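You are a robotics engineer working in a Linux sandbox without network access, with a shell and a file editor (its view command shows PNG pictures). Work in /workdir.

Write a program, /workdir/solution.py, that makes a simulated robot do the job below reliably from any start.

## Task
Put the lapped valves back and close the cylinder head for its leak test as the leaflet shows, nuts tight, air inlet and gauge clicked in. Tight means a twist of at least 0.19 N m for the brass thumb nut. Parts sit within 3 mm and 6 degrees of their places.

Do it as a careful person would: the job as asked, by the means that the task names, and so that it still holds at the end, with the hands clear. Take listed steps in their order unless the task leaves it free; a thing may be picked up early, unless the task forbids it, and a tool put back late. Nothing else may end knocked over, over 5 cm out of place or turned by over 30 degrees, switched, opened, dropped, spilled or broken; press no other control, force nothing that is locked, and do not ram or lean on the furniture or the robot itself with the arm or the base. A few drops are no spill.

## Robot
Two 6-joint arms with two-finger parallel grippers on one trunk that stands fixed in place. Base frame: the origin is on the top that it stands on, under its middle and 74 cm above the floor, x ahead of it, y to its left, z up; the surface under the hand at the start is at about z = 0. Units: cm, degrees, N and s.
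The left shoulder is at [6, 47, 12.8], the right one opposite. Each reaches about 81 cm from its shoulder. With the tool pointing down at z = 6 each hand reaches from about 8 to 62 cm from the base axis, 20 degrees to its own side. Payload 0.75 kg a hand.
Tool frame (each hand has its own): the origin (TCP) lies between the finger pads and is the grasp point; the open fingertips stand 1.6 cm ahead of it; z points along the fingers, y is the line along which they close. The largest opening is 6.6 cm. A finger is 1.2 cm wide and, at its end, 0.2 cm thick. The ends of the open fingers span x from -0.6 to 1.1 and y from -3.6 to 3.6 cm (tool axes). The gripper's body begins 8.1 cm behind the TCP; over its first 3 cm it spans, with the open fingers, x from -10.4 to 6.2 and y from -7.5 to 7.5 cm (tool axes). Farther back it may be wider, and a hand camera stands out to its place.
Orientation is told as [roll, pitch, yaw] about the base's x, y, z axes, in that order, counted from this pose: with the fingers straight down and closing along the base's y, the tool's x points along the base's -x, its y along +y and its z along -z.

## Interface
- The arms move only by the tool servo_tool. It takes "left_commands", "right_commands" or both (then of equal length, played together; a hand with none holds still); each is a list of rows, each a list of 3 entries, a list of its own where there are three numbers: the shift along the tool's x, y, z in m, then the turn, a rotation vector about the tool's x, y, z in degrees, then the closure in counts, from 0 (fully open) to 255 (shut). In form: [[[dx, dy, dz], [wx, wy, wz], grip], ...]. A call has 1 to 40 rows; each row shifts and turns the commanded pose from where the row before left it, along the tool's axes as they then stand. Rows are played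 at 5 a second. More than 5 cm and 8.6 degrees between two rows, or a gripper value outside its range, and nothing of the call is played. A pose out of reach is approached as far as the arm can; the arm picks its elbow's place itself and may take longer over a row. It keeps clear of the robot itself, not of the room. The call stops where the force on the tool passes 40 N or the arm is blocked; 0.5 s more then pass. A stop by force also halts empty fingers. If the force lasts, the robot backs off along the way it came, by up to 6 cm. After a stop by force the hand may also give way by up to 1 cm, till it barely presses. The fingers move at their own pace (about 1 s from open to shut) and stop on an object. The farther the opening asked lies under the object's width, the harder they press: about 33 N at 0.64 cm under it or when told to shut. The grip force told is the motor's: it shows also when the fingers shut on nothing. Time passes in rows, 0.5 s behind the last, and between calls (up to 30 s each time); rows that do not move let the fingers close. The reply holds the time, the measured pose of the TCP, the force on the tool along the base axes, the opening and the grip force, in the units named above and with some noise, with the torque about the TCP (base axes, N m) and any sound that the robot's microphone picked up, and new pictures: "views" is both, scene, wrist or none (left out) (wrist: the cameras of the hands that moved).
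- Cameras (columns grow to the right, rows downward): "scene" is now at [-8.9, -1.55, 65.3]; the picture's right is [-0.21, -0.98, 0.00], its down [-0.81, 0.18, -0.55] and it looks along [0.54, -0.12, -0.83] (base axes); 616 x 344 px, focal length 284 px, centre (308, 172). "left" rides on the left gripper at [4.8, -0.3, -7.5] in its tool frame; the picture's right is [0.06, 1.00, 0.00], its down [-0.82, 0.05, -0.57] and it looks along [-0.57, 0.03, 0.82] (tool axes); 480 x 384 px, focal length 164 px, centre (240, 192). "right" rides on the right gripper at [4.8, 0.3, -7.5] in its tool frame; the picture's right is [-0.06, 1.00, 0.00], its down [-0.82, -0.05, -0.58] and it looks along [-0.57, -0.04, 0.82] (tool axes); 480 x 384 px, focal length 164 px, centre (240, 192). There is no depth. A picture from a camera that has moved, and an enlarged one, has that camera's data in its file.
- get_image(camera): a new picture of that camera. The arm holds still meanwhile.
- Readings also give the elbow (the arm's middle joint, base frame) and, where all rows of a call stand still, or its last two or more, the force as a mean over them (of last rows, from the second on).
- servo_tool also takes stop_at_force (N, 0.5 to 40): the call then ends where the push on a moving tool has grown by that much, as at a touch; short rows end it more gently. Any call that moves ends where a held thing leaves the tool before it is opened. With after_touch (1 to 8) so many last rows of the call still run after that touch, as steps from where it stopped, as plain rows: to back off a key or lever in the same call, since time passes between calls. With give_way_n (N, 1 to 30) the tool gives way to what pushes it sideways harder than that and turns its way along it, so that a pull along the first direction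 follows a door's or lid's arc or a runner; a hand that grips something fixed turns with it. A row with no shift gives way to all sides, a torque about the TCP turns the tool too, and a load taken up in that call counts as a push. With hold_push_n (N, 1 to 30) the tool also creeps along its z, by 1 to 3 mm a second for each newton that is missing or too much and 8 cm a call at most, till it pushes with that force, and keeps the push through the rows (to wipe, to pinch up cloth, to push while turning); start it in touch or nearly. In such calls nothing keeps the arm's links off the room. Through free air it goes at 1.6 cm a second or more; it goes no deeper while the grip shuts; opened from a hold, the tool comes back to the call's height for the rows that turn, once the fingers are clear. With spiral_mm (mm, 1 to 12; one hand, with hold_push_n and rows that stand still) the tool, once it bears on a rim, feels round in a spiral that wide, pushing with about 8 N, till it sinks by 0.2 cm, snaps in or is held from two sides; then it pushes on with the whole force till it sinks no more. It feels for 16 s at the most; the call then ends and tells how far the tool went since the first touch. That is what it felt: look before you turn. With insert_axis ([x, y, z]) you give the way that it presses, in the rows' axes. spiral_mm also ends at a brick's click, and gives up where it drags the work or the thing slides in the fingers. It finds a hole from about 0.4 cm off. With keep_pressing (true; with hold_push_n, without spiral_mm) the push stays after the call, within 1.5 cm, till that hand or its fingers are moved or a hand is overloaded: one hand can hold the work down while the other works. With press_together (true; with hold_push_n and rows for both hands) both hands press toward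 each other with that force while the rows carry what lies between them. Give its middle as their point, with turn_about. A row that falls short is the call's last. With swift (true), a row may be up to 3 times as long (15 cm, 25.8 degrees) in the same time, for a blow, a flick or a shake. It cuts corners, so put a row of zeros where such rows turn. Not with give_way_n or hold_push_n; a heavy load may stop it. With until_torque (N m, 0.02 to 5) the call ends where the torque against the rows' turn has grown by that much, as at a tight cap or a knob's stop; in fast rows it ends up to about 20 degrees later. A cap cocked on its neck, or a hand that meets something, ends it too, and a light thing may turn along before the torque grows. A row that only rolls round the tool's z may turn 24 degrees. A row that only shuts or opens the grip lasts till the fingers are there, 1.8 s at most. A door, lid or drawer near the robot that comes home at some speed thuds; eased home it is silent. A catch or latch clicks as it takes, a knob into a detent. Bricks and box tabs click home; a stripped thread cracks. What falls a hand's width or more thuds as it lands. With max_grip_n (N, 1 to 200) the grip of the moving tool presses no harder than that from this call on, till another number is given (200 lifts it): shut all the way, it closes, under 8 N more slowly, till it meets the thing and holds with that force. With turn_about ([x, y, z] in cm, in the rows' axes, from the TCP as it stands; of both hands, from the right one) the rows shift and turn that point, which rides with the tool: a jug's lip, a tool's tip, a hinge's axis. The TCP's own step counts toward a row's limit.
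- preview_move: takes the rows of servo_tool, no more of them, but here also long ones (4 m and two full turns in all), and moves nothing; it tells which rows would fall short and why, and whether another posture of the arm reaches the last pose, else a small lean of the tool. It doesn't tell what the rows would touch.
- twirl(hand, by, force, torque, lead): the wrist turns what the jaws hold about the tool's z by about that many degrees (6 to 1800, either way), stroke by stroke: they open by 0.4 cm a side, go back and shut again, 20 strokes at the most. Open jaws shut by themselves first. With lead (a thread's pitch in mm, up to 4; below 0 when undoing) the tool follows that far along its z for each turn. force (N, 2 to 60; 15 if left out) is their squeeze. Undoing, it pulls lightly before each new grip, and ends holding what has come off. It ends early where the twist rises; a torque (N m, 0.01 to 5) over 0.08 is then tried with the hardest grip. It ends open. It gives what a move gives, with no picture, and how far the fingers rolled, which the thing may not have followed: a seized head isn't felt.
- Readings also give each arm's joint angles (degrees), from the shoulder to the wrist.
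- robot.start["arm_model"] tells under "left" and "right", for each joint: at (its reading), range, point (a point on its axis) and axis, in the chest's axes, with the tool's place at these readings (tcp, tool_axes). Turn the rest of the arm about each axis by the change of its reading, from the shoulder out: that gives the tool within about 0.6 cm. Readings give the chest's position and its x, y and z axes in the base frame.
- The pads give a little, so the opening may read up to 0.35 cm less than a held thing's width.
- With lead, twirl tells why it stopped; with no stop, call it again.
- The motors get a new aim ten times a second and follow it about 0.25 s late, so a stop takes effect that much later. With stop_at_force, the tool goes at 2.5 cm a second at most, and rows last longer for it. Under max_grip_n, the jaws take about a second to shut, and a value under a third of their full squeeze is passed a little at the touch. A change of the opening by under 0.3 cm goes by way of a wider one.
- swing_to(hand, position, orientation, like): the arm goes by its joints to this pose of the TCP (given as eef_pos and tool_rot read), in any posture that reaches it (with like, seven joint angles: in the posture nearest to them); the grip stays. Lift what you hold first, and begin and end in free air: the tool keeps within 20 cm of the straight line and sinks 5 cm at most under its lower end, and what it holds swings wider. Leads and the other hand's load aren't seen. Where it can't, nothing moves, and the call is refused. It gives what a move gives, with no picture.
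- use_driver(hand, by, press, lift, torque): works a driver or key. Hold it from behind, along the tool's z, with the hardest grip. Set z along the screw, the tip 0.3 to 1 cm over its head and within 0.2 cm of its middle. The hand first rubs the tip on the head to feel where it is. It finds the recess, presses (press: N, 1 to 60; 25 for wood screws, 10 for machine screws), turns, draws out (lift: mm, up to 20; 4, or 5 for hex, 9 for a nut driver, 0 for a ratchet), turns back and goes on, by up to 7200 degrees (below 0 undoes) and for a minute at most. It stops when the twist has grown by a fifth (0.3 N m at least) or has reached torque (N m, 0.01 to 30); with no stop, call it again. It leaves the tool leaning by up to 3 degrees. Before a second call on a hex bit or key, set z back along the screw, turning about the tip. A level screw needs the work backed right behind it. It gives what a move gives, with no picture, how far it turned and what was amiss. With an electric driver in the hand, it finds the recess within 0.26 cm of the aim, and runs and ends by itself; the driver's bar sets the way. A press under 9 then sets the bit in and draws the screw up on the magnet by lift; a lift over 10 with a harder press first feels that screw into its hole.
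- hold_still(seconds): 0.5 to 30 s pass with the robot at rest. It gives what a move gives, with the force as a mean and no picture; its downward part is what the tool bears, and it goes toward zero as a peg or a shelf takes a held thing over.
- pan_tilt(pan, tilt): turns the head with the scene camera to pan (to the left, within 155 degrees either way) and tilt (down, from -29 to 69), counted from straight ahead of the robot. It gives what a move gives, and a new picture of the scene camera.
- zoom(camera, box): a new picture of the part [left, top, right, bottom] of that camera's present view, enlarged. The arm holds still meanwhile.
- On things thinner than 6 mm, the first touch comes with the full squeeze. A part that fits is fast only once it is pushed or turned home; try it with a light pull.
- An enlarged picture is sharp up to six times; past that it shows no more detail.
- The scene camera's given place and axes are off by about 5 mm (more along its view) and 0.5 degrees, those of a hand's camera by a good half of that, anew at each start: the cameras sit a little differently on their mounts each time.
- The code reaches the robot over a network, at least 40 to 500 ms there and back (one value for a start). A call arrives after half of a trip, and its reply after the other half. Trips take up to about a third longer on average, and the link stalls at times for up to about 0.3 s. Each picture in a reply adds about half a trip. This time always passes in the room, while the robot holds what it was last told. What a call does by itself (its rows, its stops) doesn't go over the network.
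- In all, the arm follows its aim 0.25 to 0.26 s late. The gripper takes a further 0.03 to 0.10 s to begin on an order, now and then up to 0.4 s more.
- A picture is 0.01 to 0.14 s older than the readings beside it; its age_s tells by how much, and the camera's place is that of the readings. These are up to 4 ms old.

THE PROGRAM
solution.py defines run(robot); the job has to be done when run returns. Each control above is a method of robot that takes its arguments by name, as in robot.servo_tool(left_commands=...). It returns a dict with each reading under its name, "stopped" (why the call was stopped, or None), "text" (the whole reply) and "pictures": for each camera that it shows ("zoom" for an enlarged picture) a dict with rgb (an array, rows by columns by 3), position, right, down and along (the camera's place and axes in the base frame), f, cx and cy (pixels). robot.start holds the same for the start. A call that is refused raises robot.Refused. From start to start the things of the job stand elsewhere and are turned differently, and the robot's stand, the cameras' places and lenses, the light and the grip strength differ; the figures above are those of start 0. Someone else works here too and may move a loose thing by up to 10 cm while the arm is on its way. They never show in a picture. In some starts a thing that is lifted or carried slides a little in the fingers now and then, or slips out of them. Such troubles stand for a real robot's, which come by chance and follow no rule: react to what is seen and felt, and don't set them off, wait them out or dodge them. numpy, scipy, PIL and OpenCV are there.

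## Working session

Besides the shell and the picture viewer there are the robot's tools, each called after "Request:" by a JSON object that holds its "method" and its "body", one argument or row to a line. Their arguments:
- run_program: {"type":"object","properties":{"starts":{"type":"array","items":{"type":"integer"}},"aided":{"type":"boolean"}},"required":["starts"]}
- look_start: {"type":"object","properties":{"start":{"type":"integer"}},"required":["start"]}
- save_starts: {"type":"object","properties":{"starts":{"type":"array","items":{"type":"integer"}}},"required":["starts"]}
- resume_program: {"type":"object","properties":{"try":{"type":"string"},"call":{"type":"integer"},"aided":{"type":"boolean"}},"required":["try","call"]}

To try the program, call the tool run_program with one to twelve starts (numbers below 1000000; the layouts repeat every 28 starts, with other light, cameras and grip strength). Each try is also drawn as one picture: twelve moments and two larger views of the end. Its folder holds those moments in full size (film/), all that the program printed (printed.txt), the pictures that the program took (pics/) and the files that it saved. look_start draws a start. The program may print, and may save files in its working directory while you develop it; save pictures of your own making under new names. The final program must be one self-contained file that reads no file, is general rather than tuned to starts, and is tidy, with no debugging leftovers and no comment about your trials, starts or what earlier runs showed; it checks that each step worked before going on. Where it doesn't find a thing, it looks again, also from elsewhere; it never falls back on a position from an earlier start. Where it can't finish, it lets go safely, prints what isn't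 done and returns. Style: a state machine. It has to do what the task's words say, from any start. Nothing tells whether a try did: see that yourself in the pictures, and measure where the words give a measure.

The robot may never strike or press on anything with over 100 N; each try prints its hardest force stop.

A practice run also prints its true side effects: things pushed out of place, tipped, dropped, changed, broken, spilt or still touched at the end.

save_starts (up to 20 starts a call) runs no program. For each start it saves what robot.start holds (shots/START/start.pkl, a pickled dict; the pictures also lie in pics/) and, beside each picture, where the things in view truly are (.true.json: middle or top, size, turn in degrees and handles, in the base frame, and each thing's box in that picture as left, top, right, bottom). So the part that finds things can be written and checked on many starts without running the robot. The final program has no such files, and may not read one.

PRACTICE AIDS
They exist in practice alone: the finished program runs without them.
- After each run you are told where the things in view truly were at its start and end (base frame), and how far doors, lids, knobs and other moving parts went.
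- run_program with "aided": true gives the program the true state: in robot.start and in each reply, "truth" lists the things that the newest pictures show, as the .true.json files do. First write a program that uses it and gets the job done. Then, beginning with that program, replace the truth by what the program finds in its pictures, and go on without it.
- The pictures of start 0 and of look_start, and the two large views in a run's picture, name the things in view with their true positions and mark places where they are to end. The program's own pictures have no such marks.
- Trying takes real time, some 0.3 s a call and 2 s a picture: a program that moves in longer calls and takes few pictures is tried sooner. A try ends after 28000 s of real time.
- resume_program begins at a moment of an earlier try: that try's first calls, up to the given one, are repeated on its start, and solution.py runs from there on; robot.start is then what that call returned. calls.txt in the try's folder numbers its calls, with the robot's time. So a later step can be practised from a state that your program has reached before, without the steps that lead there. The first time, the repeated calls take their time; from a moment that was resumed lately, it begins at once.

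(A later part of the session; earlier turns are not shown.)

View /workdir/runs/049_start264/film.png

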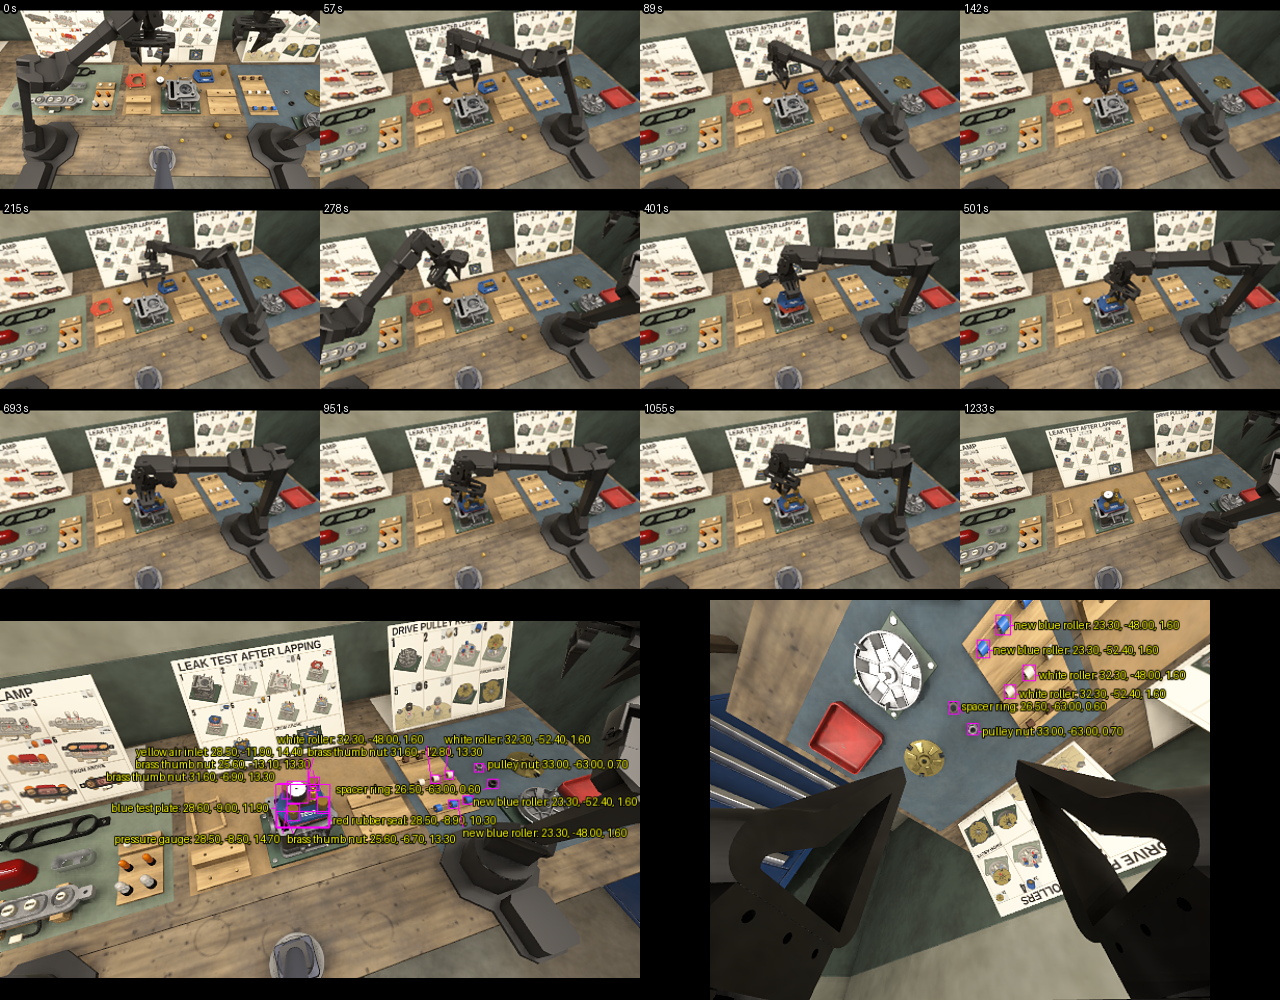

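```bash
cd /workdir && cmp solution.py dev/clean_ctx10b.py && echo same && wc -l solution.py && python3 -m py_compile solution.py && echo compiles && grep -nE "open\(|imread|imwrite|np\.load|pickle|truth|\.save\(" solution.py; ls runs | tail -20; ls runs/049_start264
```

```text
same
2514 solution.py
compiles
047_start250
047_start251
047_start290
047_start318
048_start252
048_start253
048_start254
048_start255
048_start256
048_start257
048_start258
048_start259
049_start260
049_start261
049_start263
049_start264
049_start265
049_start266
049_start268
049_start269
calls.txt
film
film.png
pics
printed.txt
solution.py
```

```bash
cd /workdir && for d in runs/048_start* runs/049_start*; do echo "=== $d"; cat $d/printed.txt | cut -c1-220 | tail -25; done
```

```text
=== runs/048_start252
Fitted: large valve
Fitted: small valve
Fitted: dowel 1
Fitted: dowel 2
Fitted: seal
Fitted: plate
Fitted: thumb nut 1
Fitted: thumb nut 2
Fitted: thumb nut 3
Fitted: thumb nut 4
Fitted: air inlet
Fitted: gauge
All parts are fitted.
=== runs/048_start253
Fitted: large valve
Fitted: small valve
Fitted: dowel 1
Fitted: dowel 2
Fitted: seal
Fitted: plate
Fitted: thumb nut 1
Fitted: thumb nut 2
Fitted: thumb nut 3
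Fitted: thumb nut 4
Fitted: air inlet
Fitted: gauge
All parts are fitted.
=== runs/048_start254
Fitted: small valve
Fitted: large valve
Fitted: dowel 1
Fitted: dowel 2
Fitted: seal
Fitted: plate
Fitted: thumb nut 1
Fitted: thumb nut 2
Fitted: thumb nut 3
Fitted: thumb nut 4
Fitted: air inlet
Fitted: gauge
All parts are fitted.
=== runs/048_start255
Fitted: small valve
Fitted: large valve
Fitted: dowel 1
Fitted: dowel 2
Fitted: seal
Fitted: plate
Fitted: thumb nut 1
Fitted: thumb nut 2
Fitted: thumb nut 3
Fitted: thumb nut 4
Fitted: air inlet
Fitted: gauge
All parts are fitted.
=== runs/048_start256
Fitted: large valve
Fitted: small valve
Fitted: dowel 1
Fitted: dowel 2
Fitted: seal
Fitted: plate
Fitted: thumb nut 1
Fitted: thumb nut 2
carry: stopped in row 1 (right hand): the held thing left the tool; the commanded pose is now the measured one
Fitted: thumb nut 3
Fitted: thumb nut 4
Fitted: air inlet
Fitted: gauge
All parts are fitted.
=== runs/048_start257
Fitted: large valve
Fitted: small valve
Fitted: dowel 1
Fitted: dowel 2
Fitted: seal
Fitted: plate
grasp: the thumb nut has left the fingers
Fitted: thumb nut 1
Fitted: thumb nut 2
Fitted: thumb nut 3
Fitted: thumb nut 4
Fitted: air inlet
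Fitted: gauge
All parts are fitted.
=== runs/048_start258
carry: stopped in row 11 (right hand): the held thing left the tool; the commanded pose is now the measured one
Fitted: small valve
Fitted: large valve
Fitted: dowel 1
Fitted: dowel 2
Fitted: seal
Fitted: plate
Fitted: thumb nut 1
Fitted: thumb nut 2
Fitted: thumb nut 3
Fitted: thumb nut 4
Fitted: air inlet
Fitted: gauge
All parts are fitted.
=== runs/048_start259
Fitted: small valve
Fitted: large valve
Fitted: dowel 1
Fitted: dowel 2
Fitted: seal
Fitted: plate
Fitted: thumb nut 1
Fitted: thumb nut 2
Fitted: thumb nut 3
Fitted: thumb nut 4
Fitted: air inlet
Fitted: gauge
All parts are fitted.
=== runs/049_start260
Fitted: small valve
Fitted: large valve
Fitted: dowel 1
Fitted: dowel 2
Fitted: seal
Fitted: plate
Fitted: thumb nut 1
Fitted: thumb nut 2
Fitted: thumb nut 3
Fitted: thumb nut 4
Fitted: air inlet
Fitted: gauge
All parts are fitted.
=== runs/049_start261
Fitted: large valve
Fitted: small valve
Fitted: dowel 1
Fitted: dowel 2
Fitted: seal
Fitted: plate
Fitted: thumb nut 1
Fitted: thumb nut 2
Fitted: thumb nut 3
carry: stopped in row 15 (right hand): the held thing left the tool; the commanded pose is now the measured one
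carry: stopped in row 1 (right hand): the held thing left the tool; the commanded pose is now the measured one
Fitted: thumb nut 4
Fitted: air inlet
Fitted: gauge
All parts are fitted.
=== runs/049_start263
Fitted: small valve
Fitted: large valve
Fitted: dowel 1
Fitted: dowel 2
Fitted: seal
Fitted: plate
Fitted: thumb nut 1
Fitted: thumb nut 2
Fitted: thumb nut 3
Fitted: thumb nut 4
Fitted: air inlet
Fitted: gauge
All parts are fitted.
=== runs/049_start264
Fitted: large valve
Fitted: small valve
Fitted: dowel 1
Fitted: dowel 2
carry: stopped in row 1 (left hand): the held thing left the tool; the commanded pose is now the measured one
Fitted: seal
Fitted: plate
Fitted: thumb nut 1
Fitted: thumb nut 2
Fitted: thumb nut 3
Fitted: thumb nut 4
Fitted: air inlet
grasp: the gauge has left the fingers
Fitted: gauge
All parts are fitted.
=== runs/049_start265
Fitted: large valve
Fitted: small valve
Fitted: dowel 1
Fitted: dowel 2
Fitted: seal
Fitted: plate
Fitted: thumb nut 1
Fitted: thumb nut 2
Fitted: thumb nut 3
Fitted: thumb nut 4
Fitted: air inlet
Fitted: gauge
All parts are fitted.
=== runs/049_start266
Fitted: small valve
Fitted: large valve
Fitted: dowel 1
Fitted: dowel 2
Fitted: seal
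Fitted: plate
Fitted: thumb nut 1
Fitted: thumb nut 2
Fitted: thumb nut 3
Fitted: thumb nut 4
Fitted: air inlet
Fitted: gauge
All parts are fitted.
=== runs/049_start268
Fitted: large valve
Fitted: small valve
Fitted: dowel 1
Fitted: dowel 2
Fitted: seal
Fitted: plate
Fitted: thumb nut 1
Fitted: thumb nut 2
Fitted: thumb nut 3
Fitted: thumb nut 4
Fitted: air inlet
Fitted: gauge
All parts are fitted.
=== runs/049_start269
Fitted: small valve
Fitted: large valve
Fitted: dowel 1
Fitted: dowel 2
Fitted: seal
Fitted: plate
Fitted: thumb nut 1
Fitted: thumb nut 2
Fitted: thumb nut 3
Fitted: thumb nut 4
Fitted: air inlet
Fitted: gauge
All parts are fitted.
```

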